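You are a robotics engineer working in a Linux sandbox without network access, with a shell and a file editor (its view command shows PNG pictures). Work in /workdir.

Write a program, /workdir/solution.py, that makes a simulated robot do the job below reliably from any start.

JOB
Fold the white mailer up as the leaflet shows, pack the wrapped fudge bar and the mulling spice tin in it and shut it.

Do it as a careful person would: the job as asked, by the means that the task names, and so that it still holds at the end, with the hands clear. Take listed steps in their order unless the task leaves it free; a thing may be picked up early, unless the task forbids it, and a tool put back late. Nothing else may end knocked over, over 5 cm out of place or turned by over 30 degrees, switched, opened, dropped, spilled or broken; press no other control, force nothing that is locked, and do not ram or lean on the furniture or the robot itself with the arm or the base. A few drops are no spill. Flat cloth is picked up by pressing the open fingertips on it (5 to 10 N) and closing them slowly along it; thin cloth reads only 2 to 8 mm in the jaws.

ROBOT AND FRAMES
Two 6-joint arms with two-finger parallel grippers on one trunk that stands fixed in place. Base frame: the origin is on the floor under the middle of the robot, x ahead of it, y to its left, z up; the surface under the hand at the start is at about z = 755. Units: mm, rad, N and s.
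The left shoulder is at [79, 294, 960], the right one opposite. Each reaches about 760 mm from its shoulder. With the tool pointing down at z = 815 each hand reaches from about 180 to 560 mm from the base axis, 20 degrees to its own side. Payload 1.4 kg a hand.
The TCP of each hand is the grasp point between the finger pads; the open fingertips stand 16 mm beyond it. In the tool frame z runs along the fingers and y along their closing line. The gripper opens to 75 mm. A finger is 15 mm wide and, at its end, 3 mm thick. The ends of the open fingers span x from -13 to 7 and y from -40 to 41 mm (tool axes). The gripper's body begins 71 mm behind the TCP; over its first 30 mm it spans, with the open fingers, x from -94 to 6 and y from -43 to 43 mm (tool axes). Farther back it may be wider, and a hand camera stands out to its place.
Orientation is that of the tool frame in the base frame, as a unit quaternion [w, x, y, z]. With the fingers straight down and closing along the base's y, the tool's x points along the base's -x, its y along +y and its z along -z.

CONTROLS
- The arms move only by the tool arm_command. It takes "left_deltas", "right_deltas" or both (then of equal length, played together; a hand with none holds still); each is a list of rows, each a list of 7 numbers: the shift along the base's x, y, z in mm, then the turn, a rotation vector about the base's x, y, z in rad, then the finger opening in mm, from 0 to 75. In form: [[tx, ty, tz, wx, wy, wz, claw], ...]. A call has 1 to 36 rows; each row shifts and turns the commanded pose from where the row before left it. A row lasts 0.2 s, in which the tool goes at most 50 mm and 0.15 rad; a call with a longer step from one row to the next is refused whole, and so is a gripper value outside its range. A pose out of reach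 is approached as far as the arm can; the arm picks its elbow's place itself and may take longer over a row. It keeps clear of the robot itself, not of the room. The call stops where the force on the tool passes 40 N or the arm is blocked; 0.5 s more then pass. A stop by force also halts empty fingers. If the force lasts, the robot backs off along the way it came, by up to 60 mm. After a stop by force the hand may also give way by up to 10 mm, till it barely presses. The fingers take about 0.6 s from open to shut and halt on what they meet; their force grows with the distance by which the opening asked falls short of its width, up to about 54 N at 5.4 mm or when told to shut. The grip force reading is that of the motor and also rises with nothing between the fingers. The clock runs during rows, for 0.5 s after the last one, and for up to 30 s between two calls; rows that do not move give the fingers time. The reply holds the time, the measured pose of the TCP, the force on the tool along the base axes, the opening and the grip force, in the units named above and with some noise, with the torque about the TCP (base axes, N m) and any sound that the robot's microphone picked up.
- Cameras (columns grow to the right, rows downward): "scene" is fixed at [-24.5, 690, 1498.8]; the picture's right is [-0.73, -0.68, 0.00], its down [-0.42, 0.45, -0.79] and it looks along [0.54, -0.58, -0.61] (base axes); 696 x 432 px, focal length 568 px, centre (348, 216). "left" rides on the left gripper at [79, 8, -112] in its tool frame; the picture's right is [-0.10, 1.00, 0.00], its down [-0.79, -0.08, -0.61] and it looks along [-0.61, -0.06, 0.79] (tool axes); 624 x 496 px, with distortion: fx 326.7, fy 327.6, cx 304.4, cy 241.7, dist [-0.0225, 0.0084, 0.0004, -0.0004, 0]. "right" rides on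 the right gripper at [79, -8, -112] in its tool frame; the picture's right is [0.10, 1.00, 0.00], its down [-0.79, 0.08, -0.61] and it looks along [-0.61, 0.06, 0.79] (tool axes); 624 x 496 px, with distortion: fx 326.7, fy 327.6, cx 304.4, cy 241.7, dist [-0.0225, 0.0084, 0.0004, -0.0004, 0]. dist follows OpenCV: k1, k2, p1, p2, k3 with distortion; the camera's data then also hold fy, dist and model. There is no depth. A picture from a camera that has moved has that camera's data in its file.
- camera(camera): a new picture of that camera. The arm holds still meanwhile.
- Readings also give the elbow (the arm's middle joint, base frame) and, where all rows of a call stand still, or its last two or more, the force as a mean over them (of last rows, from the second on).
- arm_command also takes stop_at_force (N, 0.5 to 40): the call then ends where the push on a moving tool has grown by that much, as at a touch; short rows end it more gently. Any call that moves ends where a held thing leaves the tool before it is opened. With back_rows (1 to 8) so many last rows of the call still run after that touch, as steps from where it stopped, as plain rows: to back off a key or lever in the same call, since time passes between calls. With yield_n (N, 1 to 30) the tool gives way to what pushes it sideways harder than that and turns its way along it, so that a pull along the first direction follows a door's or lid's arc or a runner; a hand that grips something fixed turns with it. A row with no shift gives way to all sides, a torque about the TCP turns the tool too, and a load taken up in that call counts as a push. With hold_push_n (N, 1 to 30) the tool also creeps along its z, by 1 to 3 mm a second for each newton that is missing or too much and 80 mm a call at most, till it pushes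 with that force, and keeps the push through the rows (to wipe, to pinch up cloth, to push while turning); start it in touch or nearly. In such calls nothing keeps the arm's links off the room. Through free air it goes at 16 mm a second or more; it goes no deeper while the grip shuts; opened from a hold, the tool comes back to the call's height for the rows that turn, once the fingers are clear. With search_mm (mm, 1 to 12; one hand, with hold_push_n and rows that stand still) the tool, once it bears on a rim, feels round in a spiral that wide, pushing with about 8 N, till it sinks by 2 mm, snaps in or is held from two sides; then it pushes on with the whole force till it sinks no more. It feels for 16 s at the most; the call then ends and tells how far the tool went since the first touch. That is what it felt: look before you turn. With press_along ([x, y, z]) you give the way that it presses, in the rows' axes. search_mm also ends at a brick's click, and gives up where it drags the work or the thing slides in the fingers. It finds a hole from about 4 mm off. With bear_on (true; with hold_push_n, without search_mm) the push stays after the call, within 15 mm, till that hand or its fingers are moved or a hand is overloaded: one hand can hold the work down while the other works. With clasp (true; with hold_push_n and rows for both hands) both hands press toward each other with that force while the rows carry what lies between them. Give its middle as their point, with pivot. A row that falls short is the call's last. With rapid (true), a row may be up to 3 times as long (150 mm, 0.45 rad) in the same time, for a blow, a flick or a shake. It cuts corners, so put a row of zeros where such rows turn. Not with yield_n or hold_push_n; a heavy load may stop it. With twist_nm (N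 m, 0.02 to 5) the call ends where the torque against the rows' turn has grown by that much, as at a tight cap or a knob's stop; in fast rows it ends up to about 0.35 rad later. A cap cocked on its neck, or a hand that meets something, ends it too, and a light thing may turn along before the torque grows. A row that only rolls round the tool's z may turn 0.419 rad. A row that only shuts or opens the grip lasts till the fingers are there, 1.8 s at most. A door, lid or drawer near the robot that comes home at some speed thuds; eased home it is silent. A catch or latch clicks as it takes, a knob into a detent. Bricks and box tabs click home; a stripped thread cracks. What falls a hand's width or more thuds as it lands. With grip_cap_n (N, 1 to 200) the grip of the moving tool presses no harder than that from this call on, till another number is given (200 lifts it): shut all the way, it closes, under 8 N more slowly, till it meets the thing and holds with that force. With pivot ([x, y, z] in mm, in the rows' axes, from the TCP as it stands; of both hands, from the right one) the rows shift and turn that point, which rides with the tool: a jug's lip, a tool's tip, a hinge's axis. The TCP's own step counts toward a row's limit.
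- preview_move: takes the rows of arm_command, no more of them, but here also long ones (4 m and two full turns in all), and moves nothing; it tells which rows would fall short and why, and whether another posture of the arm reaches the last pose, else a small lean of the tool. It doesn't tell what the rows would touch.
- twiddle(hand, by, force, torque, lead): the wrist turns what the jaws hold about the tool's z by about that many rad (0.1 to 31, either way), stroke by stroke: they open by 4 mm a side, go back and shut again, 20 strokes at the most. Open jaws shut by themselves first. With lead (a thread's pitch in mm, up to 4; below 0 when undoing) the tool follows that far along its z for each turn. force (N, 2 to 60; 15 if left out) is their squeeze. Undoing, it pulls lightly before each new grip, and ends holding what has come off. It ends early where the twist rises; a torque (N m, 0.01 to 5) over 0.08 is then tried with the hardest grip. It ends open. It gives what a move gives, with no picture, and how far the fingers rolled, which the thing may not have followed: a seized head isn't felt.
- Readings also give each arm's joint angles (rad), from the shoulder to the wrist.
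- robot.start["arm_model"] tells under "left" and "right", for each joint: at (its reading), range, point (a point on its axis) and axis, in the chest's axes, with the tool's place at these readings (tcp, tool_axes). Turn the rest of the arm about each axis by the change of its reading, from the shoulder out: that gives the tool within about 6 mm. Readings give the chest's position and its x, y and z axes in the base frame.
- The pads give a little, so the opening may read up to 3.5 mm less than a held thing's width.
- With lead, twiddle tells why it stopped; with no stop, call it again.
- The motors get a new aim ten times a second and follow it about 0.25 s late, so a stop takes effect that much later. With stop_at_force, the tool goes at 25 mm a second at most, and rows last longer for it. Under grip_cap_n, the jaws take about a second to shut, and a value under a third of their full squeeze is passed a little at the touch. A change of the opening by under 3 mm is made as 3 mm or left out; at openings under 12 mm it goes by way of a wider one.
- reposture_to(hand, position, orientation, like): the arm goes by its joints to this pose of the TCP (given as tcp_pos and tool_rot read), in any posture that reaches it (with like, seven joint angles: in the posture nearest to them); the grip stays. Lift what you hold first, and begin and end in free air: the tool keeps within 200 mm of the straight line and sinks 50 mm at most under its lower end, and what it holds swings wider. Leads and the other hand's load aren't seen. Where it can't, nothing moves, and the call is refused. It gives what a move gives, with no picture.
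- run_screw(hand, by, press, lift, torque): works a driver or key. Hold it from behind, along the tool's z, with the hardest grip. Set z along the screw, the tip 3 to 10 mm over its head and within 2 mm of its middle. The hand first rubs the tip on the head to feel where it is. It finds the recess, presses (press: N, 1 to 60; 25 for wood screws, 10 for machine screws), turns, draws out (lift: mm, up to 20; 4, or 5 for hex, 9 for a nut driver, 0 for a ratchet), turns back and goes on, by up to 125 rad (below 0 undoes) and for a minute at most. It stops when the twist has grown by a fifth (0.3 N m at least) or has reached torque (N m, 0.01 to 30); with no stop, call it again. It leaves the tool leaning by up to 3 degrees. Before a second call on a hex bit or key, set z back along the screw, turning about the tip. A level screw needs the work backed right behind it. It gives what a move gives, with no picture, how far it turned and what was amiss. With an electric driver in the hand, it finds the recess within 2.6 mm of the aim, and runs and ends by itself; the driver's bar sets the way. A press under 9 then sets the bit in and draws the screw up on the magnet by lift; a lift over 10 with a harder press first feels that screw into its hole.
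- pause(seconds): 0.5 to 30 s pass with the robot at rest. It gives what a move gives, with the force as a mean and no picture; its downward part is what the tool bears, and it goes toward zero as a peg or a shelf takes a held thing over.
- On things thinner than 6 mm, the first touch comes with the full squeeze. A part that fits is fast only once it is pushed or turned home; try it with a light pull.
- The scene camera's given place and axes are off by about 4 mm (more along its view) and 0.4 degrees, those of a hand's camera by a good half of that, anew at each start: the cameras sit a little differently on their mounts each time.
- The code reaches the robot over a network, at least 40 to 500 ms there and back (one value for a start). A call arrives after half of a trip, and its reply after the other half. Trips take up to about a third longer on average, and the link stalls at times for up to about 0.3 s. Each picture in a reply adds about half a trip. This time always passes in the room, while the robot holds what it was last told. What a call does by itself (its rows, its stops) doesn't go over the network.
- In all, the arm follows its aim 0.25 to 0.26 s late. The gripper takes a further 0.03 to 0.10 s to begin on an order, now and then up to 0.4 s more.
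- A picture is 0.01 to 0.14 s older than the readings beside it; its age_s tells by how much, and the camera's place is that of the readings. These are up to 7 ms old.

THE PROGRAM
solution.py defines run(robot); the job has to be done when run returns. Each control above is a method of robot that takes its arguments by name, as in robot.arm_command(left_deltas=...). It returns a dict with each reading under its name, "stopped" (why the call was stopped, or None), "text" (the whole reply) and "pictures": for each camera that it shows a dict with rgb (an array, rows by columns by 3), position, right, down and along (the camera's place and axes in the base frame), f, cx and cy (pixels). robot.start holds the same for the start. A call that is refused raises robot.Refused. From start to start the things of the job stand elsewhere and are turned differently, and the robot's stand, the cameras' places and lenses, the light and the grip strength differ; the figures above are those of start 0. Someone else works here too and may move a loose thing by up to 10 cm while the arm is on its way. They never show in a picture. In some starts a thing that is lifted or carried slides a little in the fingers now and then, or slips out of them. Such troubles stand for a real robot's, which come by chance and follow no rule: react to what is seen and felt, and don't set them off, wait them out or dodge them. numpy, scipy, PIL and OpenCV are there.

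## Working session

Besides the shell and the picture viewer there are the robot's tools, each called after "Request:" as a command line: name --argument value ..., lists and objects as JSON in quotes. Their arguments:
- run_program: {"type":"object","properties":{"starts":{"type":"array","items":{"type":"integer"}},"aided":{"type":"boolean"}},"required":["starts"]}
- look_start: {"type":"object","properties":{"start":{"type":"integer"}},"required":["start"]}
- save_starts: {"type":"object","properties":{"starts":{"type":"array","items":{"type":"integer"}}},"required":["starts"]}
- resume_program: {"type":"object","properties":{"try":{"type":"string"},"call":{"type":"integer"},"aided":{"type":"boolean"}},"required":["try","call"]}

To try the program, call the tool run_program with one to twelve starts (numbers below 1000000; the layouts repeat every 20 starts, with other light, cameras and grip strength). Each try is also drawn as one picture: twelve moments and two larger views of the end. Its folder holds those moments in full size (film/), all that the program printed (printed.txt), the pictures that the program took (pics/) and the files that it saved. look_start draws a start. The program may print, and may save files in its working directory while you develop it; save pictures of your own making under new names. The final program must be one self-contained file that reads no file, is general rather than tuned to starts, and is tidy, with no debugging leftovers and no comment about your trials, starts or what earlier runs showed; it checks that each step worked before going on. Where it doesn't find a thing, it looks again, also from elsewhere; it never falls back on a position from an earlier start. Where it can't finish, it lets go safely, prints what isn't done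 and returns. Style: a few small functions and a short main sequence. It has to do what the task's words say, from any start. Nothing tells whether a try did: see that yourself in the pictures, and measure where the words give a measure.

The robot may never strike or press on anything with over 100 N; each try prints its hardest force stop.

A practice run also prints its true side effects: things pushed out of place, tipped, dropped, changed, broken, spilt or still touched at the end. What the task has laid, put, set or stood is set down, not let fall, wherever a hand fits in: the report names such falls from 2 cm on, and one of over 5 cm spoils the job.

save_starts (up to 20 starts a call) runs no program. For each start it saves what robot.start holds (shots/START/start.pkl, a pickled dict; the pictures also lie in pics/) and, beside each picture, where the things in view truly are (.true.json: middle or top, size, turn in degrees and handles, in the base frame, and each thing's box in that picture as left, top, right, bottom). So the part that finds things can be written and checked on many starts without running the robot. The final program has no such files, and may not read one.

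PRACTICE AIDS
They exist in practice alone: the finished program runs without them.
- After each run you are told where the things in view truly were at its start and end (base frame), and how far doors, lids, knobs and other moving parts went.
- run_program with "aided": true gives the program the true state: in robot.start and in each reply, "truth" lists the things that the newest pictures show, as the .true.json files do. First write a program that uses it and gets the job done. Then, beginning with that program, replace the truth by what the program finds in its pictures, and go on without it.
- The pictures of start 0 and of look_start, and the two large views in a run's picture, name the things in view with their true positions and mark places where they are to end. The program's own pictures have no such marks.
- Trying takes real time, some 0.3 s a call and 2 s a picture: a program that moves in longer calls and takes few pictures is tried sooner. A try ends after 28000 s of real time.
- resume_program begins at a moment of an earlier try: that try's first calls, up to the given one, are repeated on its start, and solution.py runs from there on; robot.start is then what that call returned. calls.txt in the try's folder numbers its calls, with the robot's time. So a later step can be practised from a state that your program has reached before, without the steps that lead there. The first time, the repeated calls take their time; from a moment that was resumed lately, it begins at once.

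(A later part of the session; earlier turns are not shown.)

```bash
cd /workdir && cat src/b_bench.py
```

```text
# ---------------------------------------------------------------- moving and looking

WORK_PLACE = shift(385, 0, TABLE)
FREE_GRIP = 200


class At(NamedTuple):
    """A waypoint: the fingertips' pose, the force that they exert, their opening and the force's lever."""
    pose: np.ndarray
    force: tuple = (0, 0, 0)
    grip: float = None
    lever: tuple = (0, 0, 0)


class Bench:
    """Both arms, and what is known of the mailer: its place in the room and the angles of its creases."""

    def __init__(self, robot):
        self.robot = robot
        self.arms = {s: Arm(s, robot.start) for s in SIDES}
        self.mailer = WORK_PLACE
        self.angles = dict.fromkeys(PANELS, 0.0)
        self.last_seen = {}
        self.clicks = 0

    def tips(self, s):
        return inv(self.mailer) @ self.arms[s].tool(self.arms[s].q) @ TIP

    def aim(self, s):
        return inv(self.mailer) @ self.arms[s].tool(self.arms[s].wanted) @ TIP

    def trail(self, s):
        return (self.aim(s) - self.tips(s))[:3, 3]

    def go(self, s, *path, **options):
        self.move({s: path}, **options)

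    def move(self, paths, step=30, **options):
        """Take the hands through their waypoints (or bare poses) together, by at most step in a row."""
        aims = {s: [(self.mailer @ self.aim(s), self.arms[s].push, self.arms[s].grip)] for s in paths}
        for k in range(max(map(len, paths.values()))):
            legs = {s: (aims[s][-1], self.in_room(path[k], aims[s][-1][2]) if k < len(path) else aims[s][-1])
                    for s, path in paths.items()}
            n = max(row_count(*leg, step) for leg in legs.values())
            for s, ((A, a, _), (B, b, grip)) in legs.items():
                aims[s] += [(blend(A, B, f), a + f * (b - a), grip) for f in np.arange(1, n + 1) / n]
        self.play({s: rows[1:] for s, rows in aims.items()}, **options)

    def in_room(self, at, grip):
        at = at if isinstance(at, At) else At(at)
        push = vec(at.force, np.cross(at.lever, at.force)) @ self.mailer[:3, :3].T
        return self.mailer @ at.pose, push, grip if at.grip is None else at.grip

    def play(self, aims, **options):
        """Send the aims as rows. Card that gives way between the fingers ends a call early: go on from there."""
        arms = {s: copy.copy(self.arms[s]) for s in aims}
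        rows = {arm.name + '_deltas': [arm.row(*aim) for aim in aims[s][:36]] for s, arm in arms.items()}
        reply = self.robot.arm_command(**rows, **options)
        self.arms.update(arms)
        self.hear(reply)
        stop, done = reply['stopped'], 36
        if stop or 'out of reach' in reply['text']:
            for arm in arms.values():
                arm.restart()
        if stop:
            require('left the tool' in stop, stop)
            done = min(int(re.search(r'row (\d+)', stop)[1]), max(map(len, aims.values())) - 1)
        rest = {s: rows[done:] for s, rows in aims.items()}
        if all(rest.values()):
            self.play(rest, **options)

    def hear(self, reply):
        for arm in self.arms.values():
            arm.read(reply)
        self.clicks += sum(sounds.count('click') for sounds in re.findall(r'heard: (.*)', reply['text']))

    def grip(self, s, width, cap=FREE_GRIP, rows=3):
        """Open or shut the fingers where they are."""
        self.play({s: [(self.mailer @ self.aim(s), self.arms[s].push, width)] * rows}, grip_cap_n=cap)

    def wait(self, seconds):
        self.hear(self.robot.pause(seconds=seconds))

    def settle(self, s):
        """In free air, make up for what is left of the joints' friction."""
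        for _ in range(2):
            if np.linalg.norm(self.trail(s)) > 1.2:
                self.arms[s].learn_lag()
                self.go(s, self.aim(s))

    def look(self, camera):
        """A picture from a hand's camera, or with camera None from the fixed one; the hands are masked in it."""
        name = SIDES.get(camera, 'scene')
        view = View(self.robot.camera(camera=name)['pictures'][name])
        if camera:
            arm = self.arms[camera]
            arm.q = arm.solve(view.pose @ inv(CAMERA_MOUNT[camera]), arm.q)
            view.pose = arm.tool(arm.q) @ arm.mount
        for s, arm in self.arms.items():
            for hull in arm.hand_parts():
                view.hide(apply(inv(view.pose), hull), 5 if s == camera else 8)
        return view

    def sight(self, s, loose):
        """Measure the mailer's place and its loose creases (name: low, high) with a hand's camera. Gives the picture."""
        view, arm = self.look(s), self.arms[s]
        for span in (16, 120):
            camera = search_place(view, inv(self.mailer) @ view.pose, self.angles, span)[1]
            angles = search_angles(view, camera, self.angles, loose)
            camera, angles, matches, count = fit_mailer(view, camera, angles, loose, vec(4, 4, 3, 1, 1, 2), (8, 5, 3, 2))
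            if matches > max(30, 0.4 * count):
                break
        else:
            raise Stuck('the mailer is not in sight')
        seen, tips = view.pose @ inv(camera), (self.mailer @ self.tips(s))[:3, 3]
        R = rz(yaw_of(seen))
        x, y, z = tips - R @ apply(inv(seen), tips)
        self.mailer, self.angles, arm.height = rigid(R, (x, y, TABLE)), angles, arm.height + TABLE - z
        view.pose = self.mailer @ camera
        return view

    def approach(self, s, at, loose={}):
        """Go to a waypoint and look from there, once more if the mailer turns out to lie elsewhere."""
        for _ in range(3):
            expected = self.mailer
            self.go(s, at)
            view = self.sight(s, loose)
            if distance(self.mailer, expected) < 15:
                return view
        raise Stuck('the mailer does not stay in place')


def row_count(start, end, step):
    (A, a, _), (B, b, _) = start, end
    needs = distance(A, B) / step, np.linalg.norm(turn_of(B @ inv(A))) / 6.3, np.linalg.norm(b[0] - a[0]) / 3
    return int(np.ceil(max(*needs, 0.5)))


def outlook(s):
    """A hand's place of rest: clear of the mailer however it is folded, and with all of it in view."""
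    return At(hand(s, (-10, 150, 190), -90, 30), grip=0)


def park(b, *hands):
    b.move({s: [outlook(s)] for s in hands}, step=45)


def survey(b, s, loose={}):
    """Look at the mailer from the hand's place of rest, and if that fails from nearer the robot."""
    try:
        b.approach(s, outlook(s), loose)
    except Stuck:
        b.approach(s, At(hand(s, (-70, 130, 190), -65, 20), grip=0), loose)
        park(b, s)


def let_go(b):
    """Open both hands a little, draw them back the way they point and park them."""
    for s in sorted(SIDES, key=lambda s: b.arms[s].push[0, 2], reverse=True):
        with suppress(Stuck, b.robot.Refused):
            pose = b.tips(s)
            if pose[2, 3] < 170:
                b.go(s, *[At(pose, grip=min(75, b.arms[s].width + 12))] * 3, grip_cap_n=FREE_GRIP)
                b.go(s, withdrawn(pose, 70), step=10)
        with suppress(Stuck, b.robot.Refused):
            park(b, s)


# ---------------------------------------------------------------- finding the mailer

def calibrate(b, sightings):
    """Fit the joints' offsets and the mailer's place to camera poses seen against the blank; gives the typical miss."""
    guess = b.mailer

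    def misses(x):
        b.mailer = shift(*x[12:14]) @ guess @ rigid(rz(x[14]))
        b.arms[LEFT].offsets, b.arms[RIGHT].offsets = np.radians(x[:12]).reshape(2, 6)
        out = [x[:12] / 3, x[12:] / 30]
        for s, q, camera in sightings:
            told, seen = b.arms[s].tool(q) @ TIP, b.mailer @ camera @ inv(b.arms[s].mount) @ TIP
            out += [(seen - told)[:3, 3], turn_of(seen @ inv(told)) / 0.35]
        return np.concatenate(out)
    x = least_squares(misses, np.zeros(15), loss='soft_l1', f_scale=1.5).x
    return np.sqrt(np.mean(misses(x)[15:] ** 2))


def sight_blank(b, s, pose, first):
    """The joint readings at a pose over the flat blank, and the camera's true pose there."""
    b.go(s, At(pose, grip=75), step=45)
    b.settle(s)
    view, arm = b.look(s), b.arms[s]
    if first:
        arm.mount = fit_mount(view, arm)
    camera = search_place(view, inv(b.mailer) @ view.pose, b.angles, 56)[1]
    camera, _, matches, count = fit_mailer(view, camera, b.angles, {}, vec(15, 15, 15, 4, 4, 4), (24, 16, 10, 6, 3, 2))
    require(matches > max(30, 0.4 * count), 'the flat mailer is not in sight')
    return s, arm.q, camera


def find_mailer(b):
    """Find the flat blank, and learn from views of it how far the arms' readings are off."""
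    for camera in (None, LEFT, RIGHT):
        view = b.look(camera)
        support, pose = search_place(view, inv(WORK_PLACE) @ view.pose, b.angles, 200)
        if support > 60:
            break
    require(support > 60, 'the flat mailer is not in sight')
    b.mailer = view.pose @ inv(pose)
    park(b, LEFT, RIGHT)
    sightings = []
    for s in SIDES:
        poses = (hand(s, (-50, 20, 95), -10), hand(s, (40, 60, 50), -20, 10, -25), hand(s, (0, 110, 70), -80, 15),
                 hand(s, (-20, 150, 60), -90, 30))
        sightings += [sight_blank(b, s, pose, pose is poses[0]) for pose in poses]
        park(b, s)
    require(calibrate(b, sightings) < 3, 'the views of the mailer do not agree')
```

```bash
cd /workdir && cat src/c_steps.py
```

```text
# ---------------------------------------------------------------- holding the mailer

@contextmanager
def leaning(b, s, pose, force, grip):
    """Keep a hand pressed down on the mailer meanwhile."""
    b.go(s, At(shift(z=50) @ pose, grip=grip), shift(z=7) @ pose)
    b.go(s, pose, At(pose, down(force)), step=5)
    yield
    pose = b.aim(s)
    b.go(s, pose, shift(z=70) @ pose)
    park(b, s)


@contextmanager
def holding_floor(b, s):
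    """Keep a hand pressed on the floor of the mailer, between its front and back walls."""
    pose = hand(s, (0, 22, 3), -90, 35)
    above = shift(0, s * 40, 90) @ pose
    b.go(s, At(above, grip=20), shift(z=8) @ pose)
    b.go(s, *[At(shift(z=8) @ pose, grip=75)] * 3, pose, At(pose, down(20)), step=5)
    yield
    pose = b.aim(s)
    b.go(s, pose, *[At(shift(z=6) @ pose, grip=20)] * 4, above)
    park(b, s)


@contextmanager
def holding_front(b, s):
    """Grip the front wall, set it upright, bring the mailer to the work place by it and keep it down there."""
    def grip_at(angle):
        return panel_poses({'front': angle})['front'] @ rigid(ry(-90), (-96, s * 50, 1.5)) @ hand(s, (0, 0, 0), -90, 47)
    pose = grip_at(b.angles['front'])
    b.go(s, At(withdrawn(pose, 70), grip=34), pose)
    b.grip(s, 0)
    require(b.arms[s].width > 0.7, 'the front wall is not between the fingers')
    b.mailer, b.angles['front'] = WORK_PLACE, 91
    b.go(s, grip_at(92), step=8)
    b.settle(s)
    b.go(s, At(grip_at(92), down(8)))
    yield
    pose = b.aim(s)
    b.go(s, pose, *[At(pose, grip=30)] * 4, withdrawn(pose, 70))
    park(b, s)


def drag(b, goal, loose={}):
    """Slide the blank to a place on the table, with both hands pressed on its side flaps."""
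    poses = {s: hand(s, (-15, 170, 3), -90, 22) for s in SIDES}
    for _ in range(5):
        b.move({s: [At(shift(z=60) @ pose, grip=0)] for s, pose in poses.items()}, step=45)
        for s, pose in poses.items():
            b.approach(s, shift(z=60) @ pose, loose)
        way = inv(b.mailer) @ goal
        if np.linalg.norm(way[:3, 3]) < 12 and abs(yaw_of(way)) < 3:
            return
        way = blend(np.eye(4), way, 1.15)
        push = down(6) + 2.7 * unit(way[:3, 3])
        b.move({s: [shift(z=7) @ pose] for s, pose in poses.items()})
        b.move({s: [pose, At(pose, down(6)), At(pose, push), At(way @ pose, push), At(way @ pose, down(3))]
                for s, pose in poses.items()}, step=12)
        b.move({s: [way @ pose, shift(z=30) @ way @ pose] for s, pose in poses.items()})
        b.mailer = b.mailer @ blend(np.eye(4), way, 0.85)
    raise Stuck('the mailer does not slide')


# ---------------------------------------------------------------- front and back walls

def spring(angle, rest):
    """The torque (N mm) with which the crease of the front or back wall resists."""
    return 6 * np.clip(angle - rest, 0, 0.3 * angle + 12)


def peel(b, name, crease, out, length, behind, yaw, pitch, force):
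    """Bend a flat panel up a little: one fingertip leans behind its crease, the other hooks its edge, the hand tips."""
    out, width, loose = vec(*out, 0), length + behind, {name: (0, 45)}
    wide = min(75, width + 9)

    def at(angle, span, grip=None, force=0, lever=1, height=0):
        R = turn(angle * np.cross(out, (0, 0, 1)))
        middle = vec(*crease, CARD + height) - behind * out + R @ out * span / 2
        return At(rigid(R, middle) @ hand(LEFT, (0, 0, 0), yaw, pitch), down(force), grip, -lever * R @ out * span / 2)
    b.approach(LEFT, at(-4, wide, wide, height=40), loose)
    if b.angles[name] < 12:
        b.go(LEFT, at(-4, wide, height=8))
        b.settle(LEFT)
        b.go(LEFT, at(-4, wide), at(-4, wide, force=4, lever=0), step=4)
        b.go(LEFT, *[at(-4, width, width - 1, 4, 0)] * 2, at(-4, width, force=force, lever=0.4))
        b.go(LEFT, *[at(-4, width - 1, width - 10, force, 0.4)] * 4, grip_cap_n=12)
        for angles in ((4, 12, 20), (29, 38)):
            b.go(LEFT, *[at(a, width - 1 - a / 10, force=force) for a in angles])
        b.wait(4)
        b.go(LEFT, at(30, width - 6, wide, 5), at(23, wide, force=1), at(19, wide, height=8), grip_cap_n=FREE_GRIP)
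        b.go(LEFT, shift(*4 * out[:2], 40) @ b.aim(LEFT))
        b.approach(LEFT, at(-4, wide, height=45), loose)
    require(b.angles[name] >= 12, f'the {name} stays flat')


def from_side(x, y, z):
    """The left hand laid over to its side, so that its fingers can reach in under a panel."""
    return hand(LEFT, (x, y, z), roll=-52)


def raise_lid(b):
    """Get a fingertip under the lid, by way of its left wing, and swing it up so that the back wall stays half raised."""
    def under(angle, rest=0, y=None):
        radius, R = np.interp(angle, (10, 55, 85), (112, 105, 95)), ry(-angle)
        y = y or np.interp(angle, (10, 70), (82, 72))
        force = (spring(angle, rest) + 30 * R[0, 0]) / radius * R[:, 2] + (0, -1.5 * max(0, 1 - angle / 80), 0)
        return At(from_side(*(R @ (radius, y, -2) + (54, 0, 4))), force)
    loose = {'back': (0, 70), 'left wing': (0, 45)}
    survey(b, LEFT, loose)
    if b.angles['back'] < 25:
        drag(b, shift(310, 0, TABLE))
        park(b, RIGHT)
        peel(b, 'left wing', (176, 77.3), (0, 1), 53.7, 12, 0, 20, 22)
        b.go(LEFT, At(hand(LEFT, (170, 150, 70), 0, 10, -25), grip=0))
        with leaning(b, RIGHT, hand(RIGHT, (-10, 30, 3), -80, 35), 15, 0):
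            b.approach(LEFT, from_side(170, 160, 35), {'left wing': (10, 40)})
            b.go(LEFT, from_side(170, 142, 9))
            b.settle(LEFT)
            b.go(LEFT, from_side(170, 130, 5), At(from_side(168, 84, 5), (0, -2, 0)), step=6)
            b.go(LEFT, *[under(a) for a in range(5, 97, 7)], step=8)
            b.wait(2)
            b.go(LEFT, *[under(a, 50, 78) for a in range(85, 40, -10)], under(33, y=100).pose, under(33, y=180).pose, step=12)
            b.go(LEFT, hand(LEFT, (60, 220, 110), -45, 15, -25))
        b.angles['back'] = 35
        survey(b, LEFT, loose)
    require(b.angles['back'] >= 25, 'the lid stays flat')


def fold_front(b):
    """Push the front wall up and far enough over that it springs back to upright."""
    def at(angle, rest, gap=0, lift=0):
        over, torque = np.interp(angle, (80, 100), (0, 1)), 0.75 * spring(angle, rest)
        edge = np.maximum(on_panel('front', (-116, -55, 0), {'front': angle})[0] + (-1 - gap, 0, lift - 12), (-999, -999, 3))
        face, normal = on_panel('front', (-104, -55, -2), {'front': angle})
        pose = rigid(ry(np.interp(angle, (20, 100), (-25, -10))), edge + over * (face - edge)) @ hand(LEFT, (0, 0, 0), -90, 28)
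        return At(pose, (1 - over) * vec(min(5, torque / 62 / np.sin(np.radians(angle))), 0, 0) + over * normal * torque / 50, 0)
    loose = {'front': (0, 100), 'back': (20, 70)}
    survey(b, LEFT, loose)
    if b.angles['front'] < 12:
        drag(b, WORK_PLACE, {'back': (20, 70)})
        park(b, RIGHT)
        peel(b, 'front', (-54, 50), (-1, 0), 62, 6, -90, 10, 18)
    rest = b.angles['front']
    if rest < 74:
        b.go(LEFT, at(rest, rest, 12, 60))
        with leaning(b, RIGHT, hand(RIGHT, (-10, 160, 3), -90, 38), 22, 75):
            b.go(LEFT, at(rest, rest, 12))
            b.settle(LEFT)
            for angles in np.split(np.linspace(rest, 135, 16), 4):
                b.go(LEFT, *[at(a, rest) for a in angles], step=6)
            b.go(LEFT, At(at(150, rest).pose, (3, 0, -12)))
            b.wait(10)
            b.go(LEFT, at(135, 85), at(120, 85), at(100, 85), at(85, 85, 5), at(75, 85, 10, 60), step=10)
            park(b, LEFT)
        b.angles.update({'front': 87, 'left front ear': -11, 'right front ear': -11})
        survey(b, LEFT, loose)
    require(b.angles['front'] >= 74, 'the front wall does not stand')


def fold_back(b):
    """Push the back wall over by the lid, far enough that it springs back to upright."""
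    def at(angle, rest, y=70):
        radius, torque = np.interp(angle, (30, 90), (88, 80)), 0.75 * spring(angle, rest)
        point, normal = on_panel('lid', (54 + radius, y, -2.5), {'back': angle, 'lid': torque * (1 - 61 / radius) / 5.4})
        return At(from_side(*point), torque / radius * (normal - np.interp(angle, (70, 95), (0.35, 0)) * ry(90) @ normal))
    loose = {'back': (20, 100)}
    survey(b, LEFT, loose)
    rest = b.angles['back']
    if rest < 72:
        with leaning(b, RIGHT, hand(RIGHT, (5, 192, 3), -90, 38), 22, 75):
            b.go(LEFT, hand(LEFT, (60, 200, 100), -45, 15, -25), from_side(122, 172, 22), from_side(122, 78, 22))
            b.go(LEFT, *[at(a, rest) for a in np.linspace(rest - 3, 132, 12)], step=12)
            b.go(LEFT, At(at(152, rest).pose, (-3, 0, -12)))
            b.wait(10)
            b.go(LEFT, *[at(a, 85) for a in (135, 120, 110, 100, 85, 68)], step=10)
            b.go(LEFT, at(68, 85, 190), hand(LEFT, (40, 230, 110), -45, 15, -25))
        b.angles.update({'back': 84, 'left back ear': -9, 'right back ear': -9})
        survey(b, LEFT, loose)
    require(b.angles['back'] >= 72, 'the back wall does not stand')


# ---------------------------------------------------------------- ears and side walls

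WALLS = {'front': (55, 100), 'back': (55, 100)}
ENDS = {1: 'back', -1: 'front'}


def flatten_wing(b):
    """Twist the left wing, by which the lid was lifted, back out of the hand's way."""
    def at(angle, **others):
        wing = panel_poses({**b.angles, **others, 'left wing': angle})['left wing']
        return wing @ rigid(ry(90), (172, 103.3, 1.5)) @ hand(LEFT, (0, 0, 0), -90, 40)
    pose = at(b.angles['left wing'])
    b.go(LEFT, At(withdrawn(pose, 60), grip=40), pose)
    b.grip(LEFT, 0, 20)
    b.go(LEFT, at(-14, back=88, lid=0), step=8)
    b.wait(3)
    pose = at(0, back=88, lid=0)
    b.go(LEFT, pose, *[At(pose, grip=40)] * 3, withdrawn(pose, 60), grip_cap_n=FREE_GRIP)
    b.angles['left wing'] = 3


def fold_ear(b, s, end):
    """Push an ear in with the shut fingers, far enough that it springs back to square."""
    name = part(s, ENDS[end] + ' ear')

    def at(angle, rest, gap=0):
        lever = np.interp(angle, (0, 45), (43, 34))
        point, normal = on_panel(name, (end * 80, s * (85.3 + lever), -gap), {**b.angles, name: angle})
        point += (end * np.interp(angle, (0, 60, 110, 160), (11 + 3 * end, 2, 0, -2.5)),
                  s * np.interp(angle, (0, 60, 120, 160), (0, 5, 5, 1)), 0)
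        roll = np.interp(angle, (10, 60), (24, 18)) if end > 0 else -5
        pose = shift(*point) @ hand(s, (0, 0, 0), -90, np.interp(angle, (0, 60), (46, 43)), roll)
        return At(pose, normal * np.clip(1.4 * (angle - rest), 0, 25 + angle / 4) / lever)
    rest = b.angles[name]
    pose = at(rest, rest, 9).pose
    b.go(s, At(hand(s, (0, 200, 90), -90, 35), grip=0), shift(0, s * 50, 35) @ pose, shift(0, s * 35, 5) @ pose, pose)
    b.settle(s)
    for angles in np.split(np.linspace(rest, 156, 15), 3):
        b.go(s, *[at(a, rest) for a in angles], step=8)
    b.wait(8)
    b.go(s, *[at(a, 95) for a in (145, 125, 105, 85)], step=8)
    b.go(s, shift(0, s * 70, 25) @ b.aim(s))
    b.angles[name] = 94


def fold_ears(b, s):
    ears = {end: part(s, name + ' ear') for end, name in ENDS.items()}
    loose = {**WALLS, **{name: (-20, 120) for name in ears.values()}}
    survey(b, -s, WALLS)
    with holding_floor(b, -s):
        survey(b, s, {**loose, part(s, 'wing'): (-5, 40)})
        if s == LEFT and b.angles['left wing'] > 10:
            flatten_wing(b)
        for end, name in ears.items():
            if b.angles[name] < 78:
                survey(b, s, WALLS)
                fold_ear(b, s, end)
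        park(b, s)
    survey(b, s, loose)
    require(all(b.angles[name] >= 78 for name in ears.values()), f'the {SIDES[s]} ears do not stay in')


def right_back_wall(b, s):
    """Draw the back wall upright by its ear."""
    name = part(s, 'back ear')

    def at(wall, ear):
        now, square = (panel_poses({'back': w, name: e})[name] for w, e in ((wall, ear), (90, 90)))
        return now @ inv(square) @ hand(s, (22, 85.3, 36), 0, 37)
    pose = at(b.angles['back'], b.angles[name])
    b.go(s, hand(s, (-30, 130, 150), -40, 30), At(withdrawn(pose, 70), grip=34), pose)
    b.grip(s, 0, 20)
    b.go(s, at((b.angles['back'] + 94) / 2, 90), At(at(94, 90), down(2)), step=6)
    b.go(s, *[At(at(94, 90), grip=34)] * 4, withdrawn(at(94, 90), 70), hand(s, (-30, 130, 150), -40, 30), grip_cap_n=FREE_GRIP)
    b.angles['back'] = 87


def roll_side(b, s):
    """Lift a side flap and roll it over the ears. The other hand, on the front wall, tips the mailer to let a finger under."""
    def at(total):
        outer = min(90, total * np.interp(total, (0, 120), (0.8, 0.75)))
        angles = {part(s, 'outer'): outer, part(s, 'top'): (total - outer) / 2, part(s, 'inner'): (total - outer) / 2}
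        lever, depth = np.interp(total, (60, 120, 180, 270), (48, 45, 42, 40)), np.interp(total, (0, 180, 240), (2.5, 2, 0))
        (x, y, z), normal = on_panel(part(s, 'inner'), (0, s * (155.6 + lever), -depth), angles)
        grip = np.interp(total, (140, 175, 200, 235, 270), (0, 58, 58, 44, 12))
        pose = hand(s, (x, s * y, max(z, 6)), 0, np.interp(total, (10, 70), (0, 30)), np.interp(total, (20, 100, 180), (-52, -38, 0)))
        return At(pose @ shift(y=s * grip / 2), normal * np.interp(total, (0, 30, 120, 200, 270), (0, 0.8, 1.5, 2.5, 0)), grip)
    holder = b.aim(-s)
    b.go(s, At(hand(s, (0, 255, 70), roll=-52), grip=0), hand(s, (0, 245, 10), roll=-52))
    b.settle(s)
    b.go(-s, holder, about(vec(0, -s * 88, 0), rx(s * 9)) @ holder, step=6)
    b.go(s, hand(s, (0, 203, 8), roll=-52), at(15).pose, step=10)
    b.go(-s, holder, At(holder, down(8)), step=6)
    b.go(s, *[at(total) for total in np.linspace(25, 240, 23)], step=10)


def seat_tabs(b, s):
    """Squeeze the double wall shut while lifting it, then stroke it down till both its tabs have clicked home."""
    def at(z, y=85.3, force=0, grip=None):
        return At(hand(s, (0, y, z), 0, 30), down(force), grip)
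    b.clicks = 0
    b.go(s, at(32, 82, grip=30), at(36, 84, grip=22), at(40, grip=15), at(43, grip=8), step=2)
    b.grip(s, 0, rows=2)
    for harder in (0, 3, 6):
        b.go(s, *[at(40)] * 3, grip_cap_n=4 + harder)
        b.go(s, at(26, force=8 + harder), step=2)
        if b.clicks >= 2:
            break
    b.go(s, *[at(28, grip=30)] * 4, at(100), hand(s, (-30, 130, 150), -40, 30), grip_cap_n=FREE_GRIP)


def lock_side(b, s):
    survey(b, -s, WALLS)
    with holding_front(b, -s):
        survey(b, s, WALLS)
        if b.angles['back'] < 80:
            right_back_wall(b, s)
            survey(b, s, WALLS)
        roll_side(b, s)
        seat_tabs(b, s)
        park(b, s)
    require(b.clicks >= 2, f'the {SIDES[s]} tabs have not clicked')
    b.angles.update({'front': 90, 'back': 90, part(s, 'front ear'): 90, part(s, 'back ear'): 90,
                     part(s, 'outer'): 90, part(s, 'top'): 80, part(s, 'inner'): 99})


# ---------------------------------------------------------------- packing

GRASP = hand(LEFT, (-2, 0, 1), 0, 30)


def level(pose):
    return rigid(rz(yaw_of(pose)), pose[:3, 3])


def look_inside(b, item):
    s = item.side
    view = b.approach(s, At(hand(s, (-20, 70, 130), -90, 15), grip=75))
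    return spot(view, item, b.mailer @ shift(z=CARD), 60)


def look_on_table(b, item, x, y):
    s = item.side
    b.go(s, At(inv(b.mailer) @ hand(s, (x, y, TABLE + 190)), grip=0), step=45)
    return spot(b.look(s), item, shift(x + 30, s * y, TABLE), 230)


def find(b, item):
    """The item's pose in the room. Look near where it was last seen first, then from the other places."""
    places = [(500, 330), (390, 330), (310, 260), (470, 430)]
    if item in b.last_seen:
        places.sort(key=lambda place: distance(shift(place[0] + 20, item.side * place[1], TABLE), b.last_seen[item]))
    for place in places:
        pose = look_on_table(b, item, *place)
        if pose is not None:
            b.last_seen[item] = pose
            return pose
    raise Stuck(f'the {item.name} is not in sight')


def easier_way_round(b, s, pose):
    """Of the two ways to take an item at a pose in the room, the one that leaves the arm's joints more play."""
    arm = b.arms[s]

    def play(pose):
        q = arm.q
        try:
            for f in np.linspace(0.2, 1, 5):
                q = arm.joints_for(blend(arm.tool(arm.q) @ TIP, pose @ GRASP, f), q)
        except Stuck:
            return -1
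        return np.min([q - arm.limits[:, 0], arm.limits[:, 1] - q])
    return max(pose, pose @ rigid(rz(180)), key=play)


def pick(b, item, pose):
    """Home in on the item, which was seen at a pose in the room, and grip it softly. Gives its pose in the mailer's frame."""
    s, width = item.side, item.size[1]
    pose, height = inv(b.mailer) @ easier_way_round(b, s, level(pose)), 70
    for _ in range(6):
        b.go(s, At(shift(-0.3 * height * pose[0, 0], -0.3 * height * pose[1, 0], height) @ pose @ GRASP, grip=75))
        b.settle(s)
        seen = spot(b.look(s), item, b.mailer @ pose, 50)
        require(seen is not None, f'the {item.name} is not where it was seen')
        seen = inv(b.mailer) @ level(seen)
        seen = min(seen, seen @ rigid(rz(180)), key=lambda turned: abs(yaw_of(inv(pose) @ turned)))
        steady, pose = distance(seen, pose) < 8 and abs(yaw_of(inv(pose) @ seen)) < 8, seen
        if steady and height < 70:
            break
        height = 28 if steady else 70
    b.go(s, pose @ GRASP, At(pose @ GRASP, down(2)), step=8)
    b.go(s, *[At(pose @ GRASP, down(1), width + 8)] * 2)
    b.grip(s, 0, 5, rows=6)
    require(holds(b, item), f'the {item.name} is not between the fingers')
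    return pose


def holds(b, item):
    return abs(b.arms[item.side].width - item.size[1]) < 5


def set_down(b, item, tips):
    """Lower the item till it rests, with the fingertips at that pose, let go of it and lift the hand."""
    s = item.side
    b.go(s, shift(z=5) @ tips, At(tips, down(2)), step=6)
    b.go(s, *[At(tips, grip=item.size[1] + 7)] * 4, grip_cap_n=FREE_GRIP)
    b.go(s, shift(z=25) @ tips, shift(z=100) @ tips @ shift(x=15), step=12)


def clear_work_place(b, item):
    """If the item lies where the mailer and the hands will need room, move it outward, just above the table."""
    s, pose = item.side, find(b, item)
    x, y = pose[:2, 3]
    corners = apply(pose, [(i * item.size[0] / 2, j * item.size[1] / 2, 0) for i in SIDES for j in SIDES])
    if np.any((corners[:, 0] < 490) & (s * corners[:, 1] < 285)):
        pose = pick(b, item, pose)
        goal = shift(*b.mailer[:3, :3].T @ (0, s * 360 - y, 0)) @ pose
        b.go(s, shift(z=10) @ pose @ GRASP, shift(z=10) @ goal @ GRASP, step=15)
        kept = holds(b, item)
        set_down(b, item, goal @ GRASP)
        require(kept, f'the {item.name} has slipped')
        b.last_seen[item] = b.mailer @ goal
    park(b, s)


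def hold_on_item(b, item, view):
    """The fingertips' pose in the frame of the item that they carry, as the picture shows it."""
    require(holds(b, item), f'the {item.name} has slipped')
    tips = b.mailer @ b.tips(item.side)
    seen = spot(view, item, tips @ inv(GRASP), 25, vec(3, 3, 5, 2, 10, 3))
    if seen is None:
        return GRASP
    return min(inv(seen) @ tips, rigid(rz(180)) @ inv(seen) @ tips, key=lambda hold: np.linalg.norm(turn_of(hold @ inv(GRASP))))


def pack(b, item):
    s, goal = item.side, shift(3, item.side * 30, CARD)
    survey(b, s)
    pose = pick(b, item, find(b, item))
    beside = shift(-25, s * 220, 95) @ GRASP
    b.go(s, shift(z=30) @ pose @ GRASP, shift(z=90) @ pose @ GRASP, beside, shift(x=-25, z=90) @ goal @ GRASP, step=25)
    hold = hold_on_item(b, item, b.approach(s, shift(z=75) @ goal @ GRASP))
    b.go(s, shift(z=40) @ goal @ hold, step=10)
    b.settle(s)
    set_down(b, item, goal @ hold)
    park(b, s)
    pose = look_inside(b, item)
    park(b, s)
    require(pose is not None and distance(inv(b.mailer) @ pose, goal) < 12, f'the {item.name} does not lie in the mailer')


# ---------------------------------------------------------------- shutting the lid

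def fold_flap(b):
    """The right hand holds the lid while the left pushes the tuck flap over, as hard as it takes."""
    def at(angle, force=0, gap=0):
        depth = gap + np.interp(angle, (30, 90), (4, 0))
        point, normal = on_panel('flap', (266, 38, -depth), {'back': 89, 'flap': angle})
        return At(hand(LEFT, point, -90, 58), force * normal, 0)
    loose = {'lid': (-12, 20), 'flap': (-25, 100)}
    survey(b, LEFT, loose)
    if b.angles['flap'] < 62:
        lid = panel_poses({'back': 89})['lid'] @ rigid(ry(90), (150, -62, 1.5)) @ hand(RIGHT, (0, 0, 0), -90, 72)
        angles, force = np.linspace(b.angles['flap'], 125, 25), 1
        start = at(angles[0], gap=14)
        b.move({s: [hand(s, (20, 230, 160), -90, 55)] for s in SIDES})
        b.move({RIGHT: [At(withdrawn(lid, 110), grip=34), lid], LEFT: [shift(0, 90, 10) @ start.pose, start]})
        b.settle(LEFT)
        b.grip(RIGHT, 0)
        for stretch in np.split(angles[1:], 8):
            path = [at(a, force + more) for a, more in zip(stretch, (0.3, 0.55, 0.8))]
            b.move({LEFT: path, RIGHT: [At(lid, -p.force * (0.7, 1, 0)) for p in path]}, step=8)
            force = np.clip(force + 0.8 + b.trail(LEFT) @ unit(path[-1].force) / 5, 1, 9)
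        b.wait(3)
        b.move({LEFT: [at(105, 0.6 * force), at(85, 0.2 * force), at(62)], RIGHT: [lid]}, step=8)
        b.move({LEFT: [shift(0, 130, 15) @ b.aim(LEFT)], RIGHT: [At(lid, grip=34)] * 4 + [withdrawn(lid, 110)]})
        park(b, LEFT, RIGHT)
        b.angles['flap'] = 72
        survey(b, LEFT, loose)
    require(b.angles['flap'] >= 62, 'the tuck flap does not stay bent')


def fold_wing(b, s):
    """Push a wing in, then pinch it flat against the lid, so that it springs back to square."""
    name = part(s, 'wing')

    def at(angle, rest, gap=0):
        angles = {'back': 89, 'lid': np.interp(angle - rest, (0, 25, 50, 90), (0, 4, 4, 0)), name: angle}
        point, normal = on_panel(name, (157, s * 114.3, -gap - np.interp(angle, (40, 90), (4, 0))), angles)
        grip = np.interp(angle, (35, 65), (0, 1)) * (np.interp(angle, (120, 150), (66, 58)) - point[0])
        pose = shift(*point) @ hand(s, (0, 0, 0), -90, 75, np.interp(angle, (20, 70), (-8, 0))) @ shift(y=s * grip / 2)
        return At(pose, normal * np.interp(angle - rest, (0, 30, 110, 140), (0, 1.6, 2.5, 0)), np.clip(grip, 0, 75))
    loose = {'lid': (-12, 20), name: (-10, 115)}
    survey(b, -s)
    with holding_front(b, -s):
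        survey(b, s, loose)
        rest = b.angles[name]
        start = at(rest, rest, 12)
        b.go(s, hand(s, (20, 220, 140), -90, 55), shift(y=s * 60) @ start.pose, start)
        b.settle(s)
        for angles in np.split(np.linspace(rest, 158, 15), 3):
            b.go(s, *[at(a, rest) for a in angles], step=8)
        b.wait(6)
        b.go(s, *[at(a, 93) for a in (140, 120, 100, 85)], step=8)
        b.go(s, shift(y=s * 80) @ b.aim(s))
        park(b, s)
    b.angles[name] = 92
    survey(b, s, loose)
    require(b.angles[name] >= 85, f'the {name} does not stay in')


def astride(front, rear):
    """The left hand's pose and opening that put its fingertips on two points."""
    across = rear - front
    return hand(LEFT, (front + rear) / 2, -90, 25, np.degrees(np.arctan2(across[2], across[0]))), np.linalg.norm(across)


def push_lid(lid, force, grip, slope=0, lever=69, gap=0):
    """The rear fingertip on the back of the lid."""
    point, normal = on_panel('lid', (115 + lever, 0, -gap), {'back': 89.5, 'lid': lid})
    return At(astride(point - ry(-slope) @ (grip, 0, 0), point)[0], force * normal, grip)


def pinch_lid(lid, flap, rest, gap=0):
    """One fingertip on the lid and one on its flap, with the force that keeps both bent."""
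    angles = {'back': 89.5, 'lid': lid, 'flap': flap}
    (front, on_flap), (rear, on_lid) = on_panel('flap', (251, 0, -gap), angles), on_panel('lid', (184, 0, 0), angles)
    flap_force = 3.8 * (flap - rest) / 31
    lid_force = max(0.2, (np.interp(lid, (50, 62), (110, 170)) - flap_force * (31 + 105 * np.cos(np.radians(flap)))) / 69)
    pose, grip = astride(front, rear)
    return At(pose, lid_force * on_lid + flap_force * on_flap, grip)


def tuck_flap(b):
    """With the lid half down, bend the flap under and steer it in behind the front wall."""
    rest, extra = b.angles['flap'], np.zeros(3)
    for stretch in (((47, rest, 14), (47, rest, 9), (47, rest, 4), (47, rest + 10, 0), (47, 90, 0)),
                    ((47, 97, 0), (47, 104, 0)), ((47, 110, 0), (47, 116, 0)), ((49, 116, 0), (51, 116, 0)),
                    ((55, 116, 0), (59, 116, 0)), ((63, 116, 0), (67, 116, 0)), ((68, 116, 0),)):
        path = [pinch_lid(lid, flap, rest, gap) for lid, flap, gap in stretch]
        b.go(LEFT, *[at._replace(force=at.force + extra) for at in path], step=6)
        extra = np.clip(extra + b.trail(LEFT) * (0.2, 0, 0.3), -4, 4)
    return path[-1].grip


def shut_lid(b):
    rim = hand(RIGHT, (0, 85.5, 64), -90, 50)
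    survey(b, LEFT, {'lid': (-12, 20), 'flap': (50, 100)})
    b.go(RIGHT, At(shift(0, -60, 50) @ rim, grip=64))
    b.approach(RIGHT, shift(0, -20, 30) @ rim)
    b.settle(RIGHT)
    with leaning(b, RIGHT, rim, 10, 64):
        start = push_lid(0, 0, 74, lever=89, gap=6)
        b.sight(LEFT, {})
        b.go(LEFT, At(shift(0, 110, 70) @ start.pose, grip=74), shift(z=55) @ start.pose)
        b.settle(LEFT)
        b.go(LEFT, start, *[push_lid(lid, force, 74, lever=89) for lid, force in ((0, 0), (10, 1.6), (25, 2.4))], step=6)
        b.go(LEFT, push_lid(35, 2.2, 74, -3, 89), push_lid(42, 2, 74, -8, 79), push_lid(49, 2, 74, -9), step=6)
        grip = tuck_flap(b)
        b.go(LEFT, *[push_lid(lid, force, grip + 3.1 * k, slope) for k, (lid, force, slope) in enumerate(
            ((70, 4, 26), (72, 4, 18), (74, 4, 11), (77, 4, 5), (80, 4, 0), (85, 5, -2), (91, 8, -4)))], step=6)
        b.wait(5)
        b.go(LEFT, b.aim(LEFT), shift(z=50) @ b.aim(LEFT))
        park(b, LEFT)
    b.angles.update(lid=90, flap=89)
    survey(b, LEFT, {'lid': (30, 92), 'flap': (50, 120)})
    require(b.angles['lid'] > 84, 'the lid does not stay shut')


# ---------------------------------------------------------------- the job

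STEPS = (('find the mailer', find_mailer),
         ('find the fudge bar', partial(clear_work_place, item=FUDGE)),
         ('find the spice tin', partial(clear_work_place, item=TIN)),
         ('raise the lid', raise_lid),
         ('fold the front wall up', fold_front),
         ('fold the back wall up', fold_back),
         ('fold the left ears in', partial(fold_ears, s=LEFT)),
         ('fold the right ears in', partial(fold_ears, s=RIGHT)),
         ('lock the left side wall', partial(lock_side, s=LEFT)),
         ('lock the right side wall', partial(lock_side, s=RIGHT)),
         ('pack the fudge bar', partial(pack, item=FUDGE)),
         ('pack the spice tin', partial(pack, item=TIN)),
         ('fold the tuck flap', fold_flap),
         ('fold the left wing', partial(fold_wing, s=LEFT)),
         ('fold the right wing', partial(fold_wing, s=RIGHT)),
         ('shut the lid', shut_lid))


def attempt(b, step, tries=4):
    """Do a step, which checks its own result. After a failure let go and begin it anew."""
    for _ in range(tries):
        try:
            step(b)
            return True
        except (Stuck, b.robot.Refused) as trouble:
            print('Trouble:', trouble)
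            let_go(b)
    return False


def run(robot):
    b = Bench(robot)
    for k, (_, step) in enumerate(STEPS):
        if not attempt(b, step):
            print('Not done:', '; '.join(what for what, _ in STEPS[k:]))
            return
    print('The mailer is folded, packed and shut.')
```

```bash
cd /workdir && cat fake.py dev.py last.sh build.sh sheet.py; cat plan.py | head -120
```

```text
"""Kinematic dry run of sol.py: reach, joint margins, clearances (development only)."""
import sys,pickle,json,inspect; sys.path.insert(0,'/workdir')
import sol, plan
from sol import *
from dev import things
np.set_printoptions(precision=0,suppress=True,linewidth=200)
class R:
    Refused=RuntimeError
    def __init__(s,n): s.start=pickle.load(open(f'/workdir/shots/{n}/start.pkl','rb'))
def where():
    f=[x for x in inspect.stack() if x.filename.endswith('sol.py') and x.function not in('go','move','play','grip','approach','park','survey')]
    return f'{f[0].function}:{f[0].lineno}' if f else '?'
class F(Bench):
    def play(b,aims,**o):
        w=where(); rec=[]
        for k in range(len(next(iter(aims.values())))):
            for s in aims:
                a=b.arms[s]; a.row(*aims[s][k]); a.q=a.wanted; a.width=max(a.grip,2 if a.grip==0 else 0)
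                if w.split(':')[0] in('pick','pack','clear_work_place') and a.grip==0 and (o.get('grip_cap_n')==5 or b.held[s]): a.width=47; b.held[s]=True
                if a.grip>0: b.held[s]=False
            rec.append({s:(b.tips(s),b.arms[s].width,np.degrees(np.minimum(b.arms[s].loaded-b.arms[s].limits[:,0],b.arms[s].limits[:,1]-b.arms[s].loaded))) for s in SIDES})
        b.log.append((w,list(aims),rec,dict(b.angles),b.mailer))
        if w.startswith('seat'): b.clicks=2
        if w.startswith('drag') and o=={} and len(aims)==2: b.dragged=1
    def wait(b,t):
        if t==4: b.angles['left wing' if b.angles['back']<10 else 'front']=20
    def settle(b,s): pass
    def look(b,c): return None
    def sight(b,s,loose):
        if b.angles['left front ear']>80 and b.angles['left outer']==0 and not b.relaxed: b.angles.update(front=72,back=66); b.relaxed=True
def dry(n,off=None):
    T={}
    for c in('scene','left','right'):
        for t in things(json.load(open(f'/workdir/shots/{n}/pics/000_{c}.true.json'))): T[t['name']]=t
    b=F(R(n)); b.log=[]; b.held={1:False,-1:False}; b.relaxed=False
    b.mailer=shift(*T['white mailer']['centre'][:2],TABLE)
    pos={it:rigid(rz(T[k]['yaw']),(*T[k]['centre'][:2],TABLE)) if k in T else rigid(rz(90),(580,-200,TABLE)) for it,k in((FUDGE,'wrapped fudge bar'),(TIN,'mulling spice tin'))}
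    def spot(view,item,middle,span,spread=None):
        if spread is not None: return None
        if span==60: return b.mailer@shift(3,item.side*30,3)
        return b.last_seen.get(item,pos[item])
    sol.spot=spot; sol.calibrate=lambda *a:0
    M=b.mailer
    sol.search_place=lambda v,c,a,s:(100,inv(M)); 
    class V: pose=np.eye(4)
    b.look=lambda c:V
    def sb(b,s,pose,first): b.go(s,At(pose,grip=75),step=45)
    sol.sight_blank=sb
    for what,step in STEPS:
        try: step(b)
        except Stuck as e: print(n,'STUCK',what,e,[f'{x.function}:{x.lineno}' for x in inspect.trace() if x.filename.endswith('sol.py')][:2]); let_go(b)
    return b
if __name__=='__main__':
    for n in map(int,sys.argv[2:]):
        b=dry(n); print('start',n,'calls',len(b.log),'rows',sum(len(l[2]) for l in b.log)); seen={}
        for w,ss,rec,A,M in b.log:
            for s in ss:
                m=np.min([r[s][2] for r in rec],0)
                if m.min()<5: seen[w,s]=min(seen.get((w,s),(99,)),(round(m.min()),f'J{m.argmin()+1}'))
        print('  limits',*[f'{w}{"LR"[s<0]} {j}:{m}' for (w,s),(m,j) in seen.items()],sep='; ')
        if sys.argv[1]=='c':
            for w,ss,rec,A,M in b.log:
                out={}
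                for r in rec[::2]+rec[-1:]:
                    for s in ss:
                        txt=plan.clear(SIDES[s],r[s][0],r[s][1],{k.replace('floor','base'):v for k,v in A.items()},(SIDES[-s],r[-s][0],r[-s][1]),lim=8,mx=M[0,3])
                        for k,d in re.findall(r'(\S+/[^:]+):(-?\d+)',txt):
                            if not k.startswith('tip') and not('other' in k and int(d)>25) and not('robot' in k and int(d)>20): out['LR'[s<0]+' '+k]=min(int(d),out.get('LR'[s<0]+' '+k,99))
                if out: print('  ',w,out)
"""Development helpers (not part of the final program)."""
import pickle, os, glob, copy, traceback
import numpy as np
np.set_printoptions(precision=1,suppress=True,linewidth=200)
SHORT={'front wall':'front','back wall':'back','tuck flap':'flap','lid':'lid'}
for s in('left','right'):
    SHORT.update({f'{s} front ear':f'{s} front ear',f'{s} back ear':f'{s} back ear',f'{s} lid wing':f'{s} wing',f'{s} outer wall':f'{s} outer',f'{s} wall top':f'{s} top',f'{s} inner wall':f'{s} inner'})
def things(t): return t['things'] if isinstance(t,dict) else (t or [])
def angles_of(t):
    T={SHORT[x['name'][13:]]:x for x in things(t) if x['name'][13:] in SHORT}; A={k:x['now'] for k,x in T.items()}
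    for end,e in(('front',-1),('back',1)):
        for k,x in T.items():
            if end+' ear' in k and end not in A: v=np.array(x['axis'])*(1 if 'left' in k else -1)*e; A[end]=float(np.degrees(np.arctan2(v[2],e*np.sign(v[0])*np.hypot(*v[:2]))))
    return A
def ab(n): return ''.join(w[0] for w in n.split()).upper() if ' ' in n else n
def brief(t):
    m=[x for x in things(t) if x['name']=='white mailer']
    return (f"M{m[0]['centre'][0]:.0f},{m[0]['centre'][1]:.0f},{m[0]['centre'][2]-756:.0f} y{m[0]['yaw']+90:.0f} t{m[0]['tilt']} " if m else '')+' '.join(f'{ab(k)}={v:.0f}' for k,v in sorted(angles_of(t).items()) if abs(v)>.5)
class Spy:
    """Wraps the robot: counts calls, keeps pictures and truth."""
    def __init__(s,robot,n=0): s._r=robot; s.start=robot.start; s.Refused=robot.Refused; s.n=n; s.log=[]; s.last=robot.start; s.tag=''; s.truth=robot.start.get('truth'); s.bench=None
    def __getattr__(s,name):
        def f(**kw):
            r=getattr(s._r,name)(**kw); s.n+=1
            if r.get('truth'): s.truth=r['truth']
            if name=='camera':
                b=s.bench
                s.log.append(dict(tag=f'{s.n} {s.tag}',cam=kw['camera'],pic=r['pictures'][kw['camera']],truth=r.get('truth'),state=None if b is None else state(b)))
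            else:
                s.last=r
                if r.get('stopped'): print('  STOP',s.n,r['stopped'])
                for l in r['text'].split('\n'):
                    if name!='preview_move' and any(w in l.lower() for w in('sound','click','short','thud','reach')): print('  TEXT',s.n,l[:40],l[-130:] if len(l)>40 else '')
            return r
        return f
def state(b): return copy.deepcopy({k:(v if k!='arms' else {h:a.__dict__ for h,a in v.items()}) for k,v in b.__dict__.items() if k!='robot'})
def restore(C,st,robot=None):
    b=C.Bench.__new__(C.Bench); b.__dict__.update(copy.deepcopy(st)); b.robot=robot; arms={}
    for h,d in b.arms.items():
        a=C.Arm.__new__(C.Arm); a.__dict__.update(d); arms[h]=a
        a.__dict__.setdefault('unsure',False)
        if a.push.ndim==1: a.push=np.array([a.push,np.zeros(3)])
    b.arms=arms; return b
def mark(b,name):
    pickle.dump((b.robot.n,state(b)),open(f'ck_{name}.pkl','wb')); print('MARK',name,'call',b.robot.n,'t',b.robot.last['time_s'])
def resume(C,robot,run,name):
    n,st=pickle.load(open(glob.glob(f'/workdir/runs/{run:03d}_*/ck_{name}.pkl')[0],'rb'))
    spy=Spy(robot,n); b=restore(C,st,spy); spy.bench=b; return b
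def fresh(C,robot):
    spy=Spy(robot); b=C.Bench(spy); spy.bench=b; return b
def finish(b): pickle.dump(b.robot.log,open('log.pkl','wb'))
def snap(b,cam,tag):
    b.robot.tag=tag; v=b.look(cam); b.robot.tag=''; return v
def say(b,tag,*sides):
    print(b.robot.n,tag,*[f"{h[0]} tip{b.tip(h)[:3,3]} aim{b.aim(h)[:3,3]} F{b.arms[h].force} w{b.arms[h].width:.0f}" for h in sides],'|',brief(b.robot.truth))
def guarded(f,b):
    import sys
    out=sys.stdout; sys.stdout=open('out.txt','w',buffering=1)
    try: f(b)
    except Exception: traceback.print_exc(file=sys.stdout)
    mark(b,'end'); finish(b); sys.stdout=out
#!/bin/bash
d=$(ls -d /workdir/runs/* | tail -1); echo $d; date +%T; if [ -n "$S" ]; then sed -E "s/ (LBE|LFE|RBE|RFE|LI|LO|LT|RI|RO|RT)=[-0-9]+//g" $d/out.txt; else cat $d/out.txt; fi | cut -c1-${W:-230}
n=$(basename $d | cut -c1-3); [ -f $d/log.pkl ] && python3 /workdir/sheet.py $((10#$n)) "${1:-all}" ${2:-4} ${3:-400}
#!/bin/bash
cd /workdir; cat src/a_base.py src/b_bench.py src/c_steps.py > sol.py; python3 -c "import sol"
import sys,pickle,cv2,numpy as np,glob
def sheet(ims,cols=4,w=480,out='tmp/a.png'):
    ts=[]
    for tag,im in ims:
        h=int(w*496/624); t=np.zeros((h,w,3),np.uint8); f=min(w/im.shape[1],h/im.shape[0])
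        r=cv2.resize(im,None,fx=f,fy=f,interpolation=cv2.INTER_AREA if f<1 else cv2.INTER_CUBIC)[:h,:w]; t[:r.shape[0],:r.shape[1]]=r
        cv2.putText(t,tag,(4,16),0,.55,(0,255,255),1,cv2.LINE_AA); ts.append(t)
    while len(ts)%cols: ts.append(ts[0]*0)
    cv2.imwrite(out,np.vstack([np.hstack(ts[i:i+cols]) for i in range(0,len(ts),cols)]))
def load(n): return pickle.load(open(glob.glob(f'/workdir/runs/{int(n):03d}_*/log.pkl')[0],'rb'))
if __name__=='__main__':
    log=load(sys.argv[1]); idx=eval(sys.argv[2]) if len(sys.argv)>2 and sys.argv[2]!='all' else range(len(log))
    sheet([(f"{i} {log[i]['cam']} {log[i]['tag']}",log[i]['pic']['rgb'][...,::-1].copy()) for i in idx],*map(int,sys.argv[3:]))
"""Offline clearance and reach checks (development only)."""
import sys; sys.path.insert(0,'/workdir')
import pickle, numpy as np, core as C
from core import *
from scipy.spatial import ConvexHull
np.set_printoptions(precision=1,suppress=True,linewidth=200)
def cyl(x,r,z0,z1): return np.array([(x+r*np.cos(a),r*np.sin(a),z) for a in np.arange(12)*np.pi/6 for z in(z0,z1)])
def box(c,s,R=np.eye(3)): return np.array([(x,y,z) for x in(-1,1) for y in(-1,1) for z in(-1,1)])*np.array(s)/2@R.T+c
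def parts(side,T,w):
    tool=T@rigid(p=-TIP); d={}
    for s in(1,-1):
        d[f'tip{s:+d}']=FINGER_PARTS[0]*(1,s,1)+(0,s*w/2,0); d[f'fin{s:+d}']=FINGER_PARTS[1]*(1,s,1)+(0,s*w/2,0)
    d['body']=box((-44,0,-86),(100,86,30)); d['motor']=cyl(-44,36,-100,-200)
    d['cam']=apply(MOUNT[side],box((8,0,-10),(46,46,28))); d['bracket']=box((30,0,-125),(90,30,20))
    return {k:apply(tool,v) for k,v in d.items()}
def fill(outline,sp=4):
    o=np.array(outline,float); g=np.stack(np.meshgrid(*[np.arange(a,b,sp) for a,b in zip(o.min(0),o.max(0))]),-1).reshape(-1,2)
    e=along_lines(np.vstack([o,o[:1]]),2)[0]; P=np.vstack([g[inside(outline,g)],e,o]); return np.c_[P,np.full(len(P),1.5)]
CLOUD={n:fill(p[3]) for n,p in PANELS.items()}
def dist(hull,P):
    eq=ConvexHull(hull).equations; return (P@eq[:,:3].T+eq[:,3]).max(1).min()
def surf(h):
    H=ConvexHull(h); w=np.array([(a,b,6-a-b) for a in range(7) for b in range(7-a)])/6
    return np.einsum('kj,sjd->skd',w,h[H.simplices]).reshape(-1,3)
def clear(side,T,w,angles,other=None,lim=12,mx=370):
    pp=panel_poses(angles); out=[]; ps=parts(side,T,w)
    for n in PANELS:
        P=apply(pp[n],CLOUD[n])
        if P[:,2].max()<4: continue
        d,k=min((dist(h,P)-1.5,k) for k,h in ps.items())
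        if d<lim: out.append(f'{k}/{n}:{d:.0f}')
    z,k=min((h[:,2].min(),k) for k,h in ps.items() if k[:3]!='tip')
    if z<lim: out.append(f'{k}/table:{z:.0f}')
    plat=box((160-mx-200,0,80),(400,890,46)); d,k=min((dist(plat,surf(h)),k) for k,h in ps.items())
    if d<40: out.append(f'{k}/robot:{d:.0f}')
    if other is not None:
        po=parts(*other); d,k,j=min((dist(h,surf(g)),k,j) for k,h in ps.items() for j,g in po.items())
        if d<60: out.append(f'{k}/other {j}:{d:.0f}')
    return ' '.join(out)
START=pickle.load(open('/workdir/shots/1/start.pkl','rb')); ARMS={s:Arm(s,START) for s in SIDES}
def ik(side,Ts,at=(370,0)):
    a=ARMS[side]; q=np.array([-a.sign*.6,.4,1.6,1.,1.57,-a.sign*.3]); out=[]; cur=a.chain(q)[0]
    for T in Ts:
        g=rigid(p=(*at,TABLE))@T@rigid(p=-TIP); lim=a.limits; miss=0
        try:
            for f in(.25,.5,.75,1): q=a.solve(blend(cur,g,f),q)
            cur=g
        except Stuck: miss=99
        m=np.minimum(q-lim[:,0],lim[:,1]-q)
        out.append(f"q{np.degrees(q).round().astype(int)}"+(f' LIMIT J{m.argmin()+1} {np.degrees(m.min()):.0f}' if m.min()<.12 else '')+(f' MISS {miss:.0f}' if miss>1 else ''))
    return out
```

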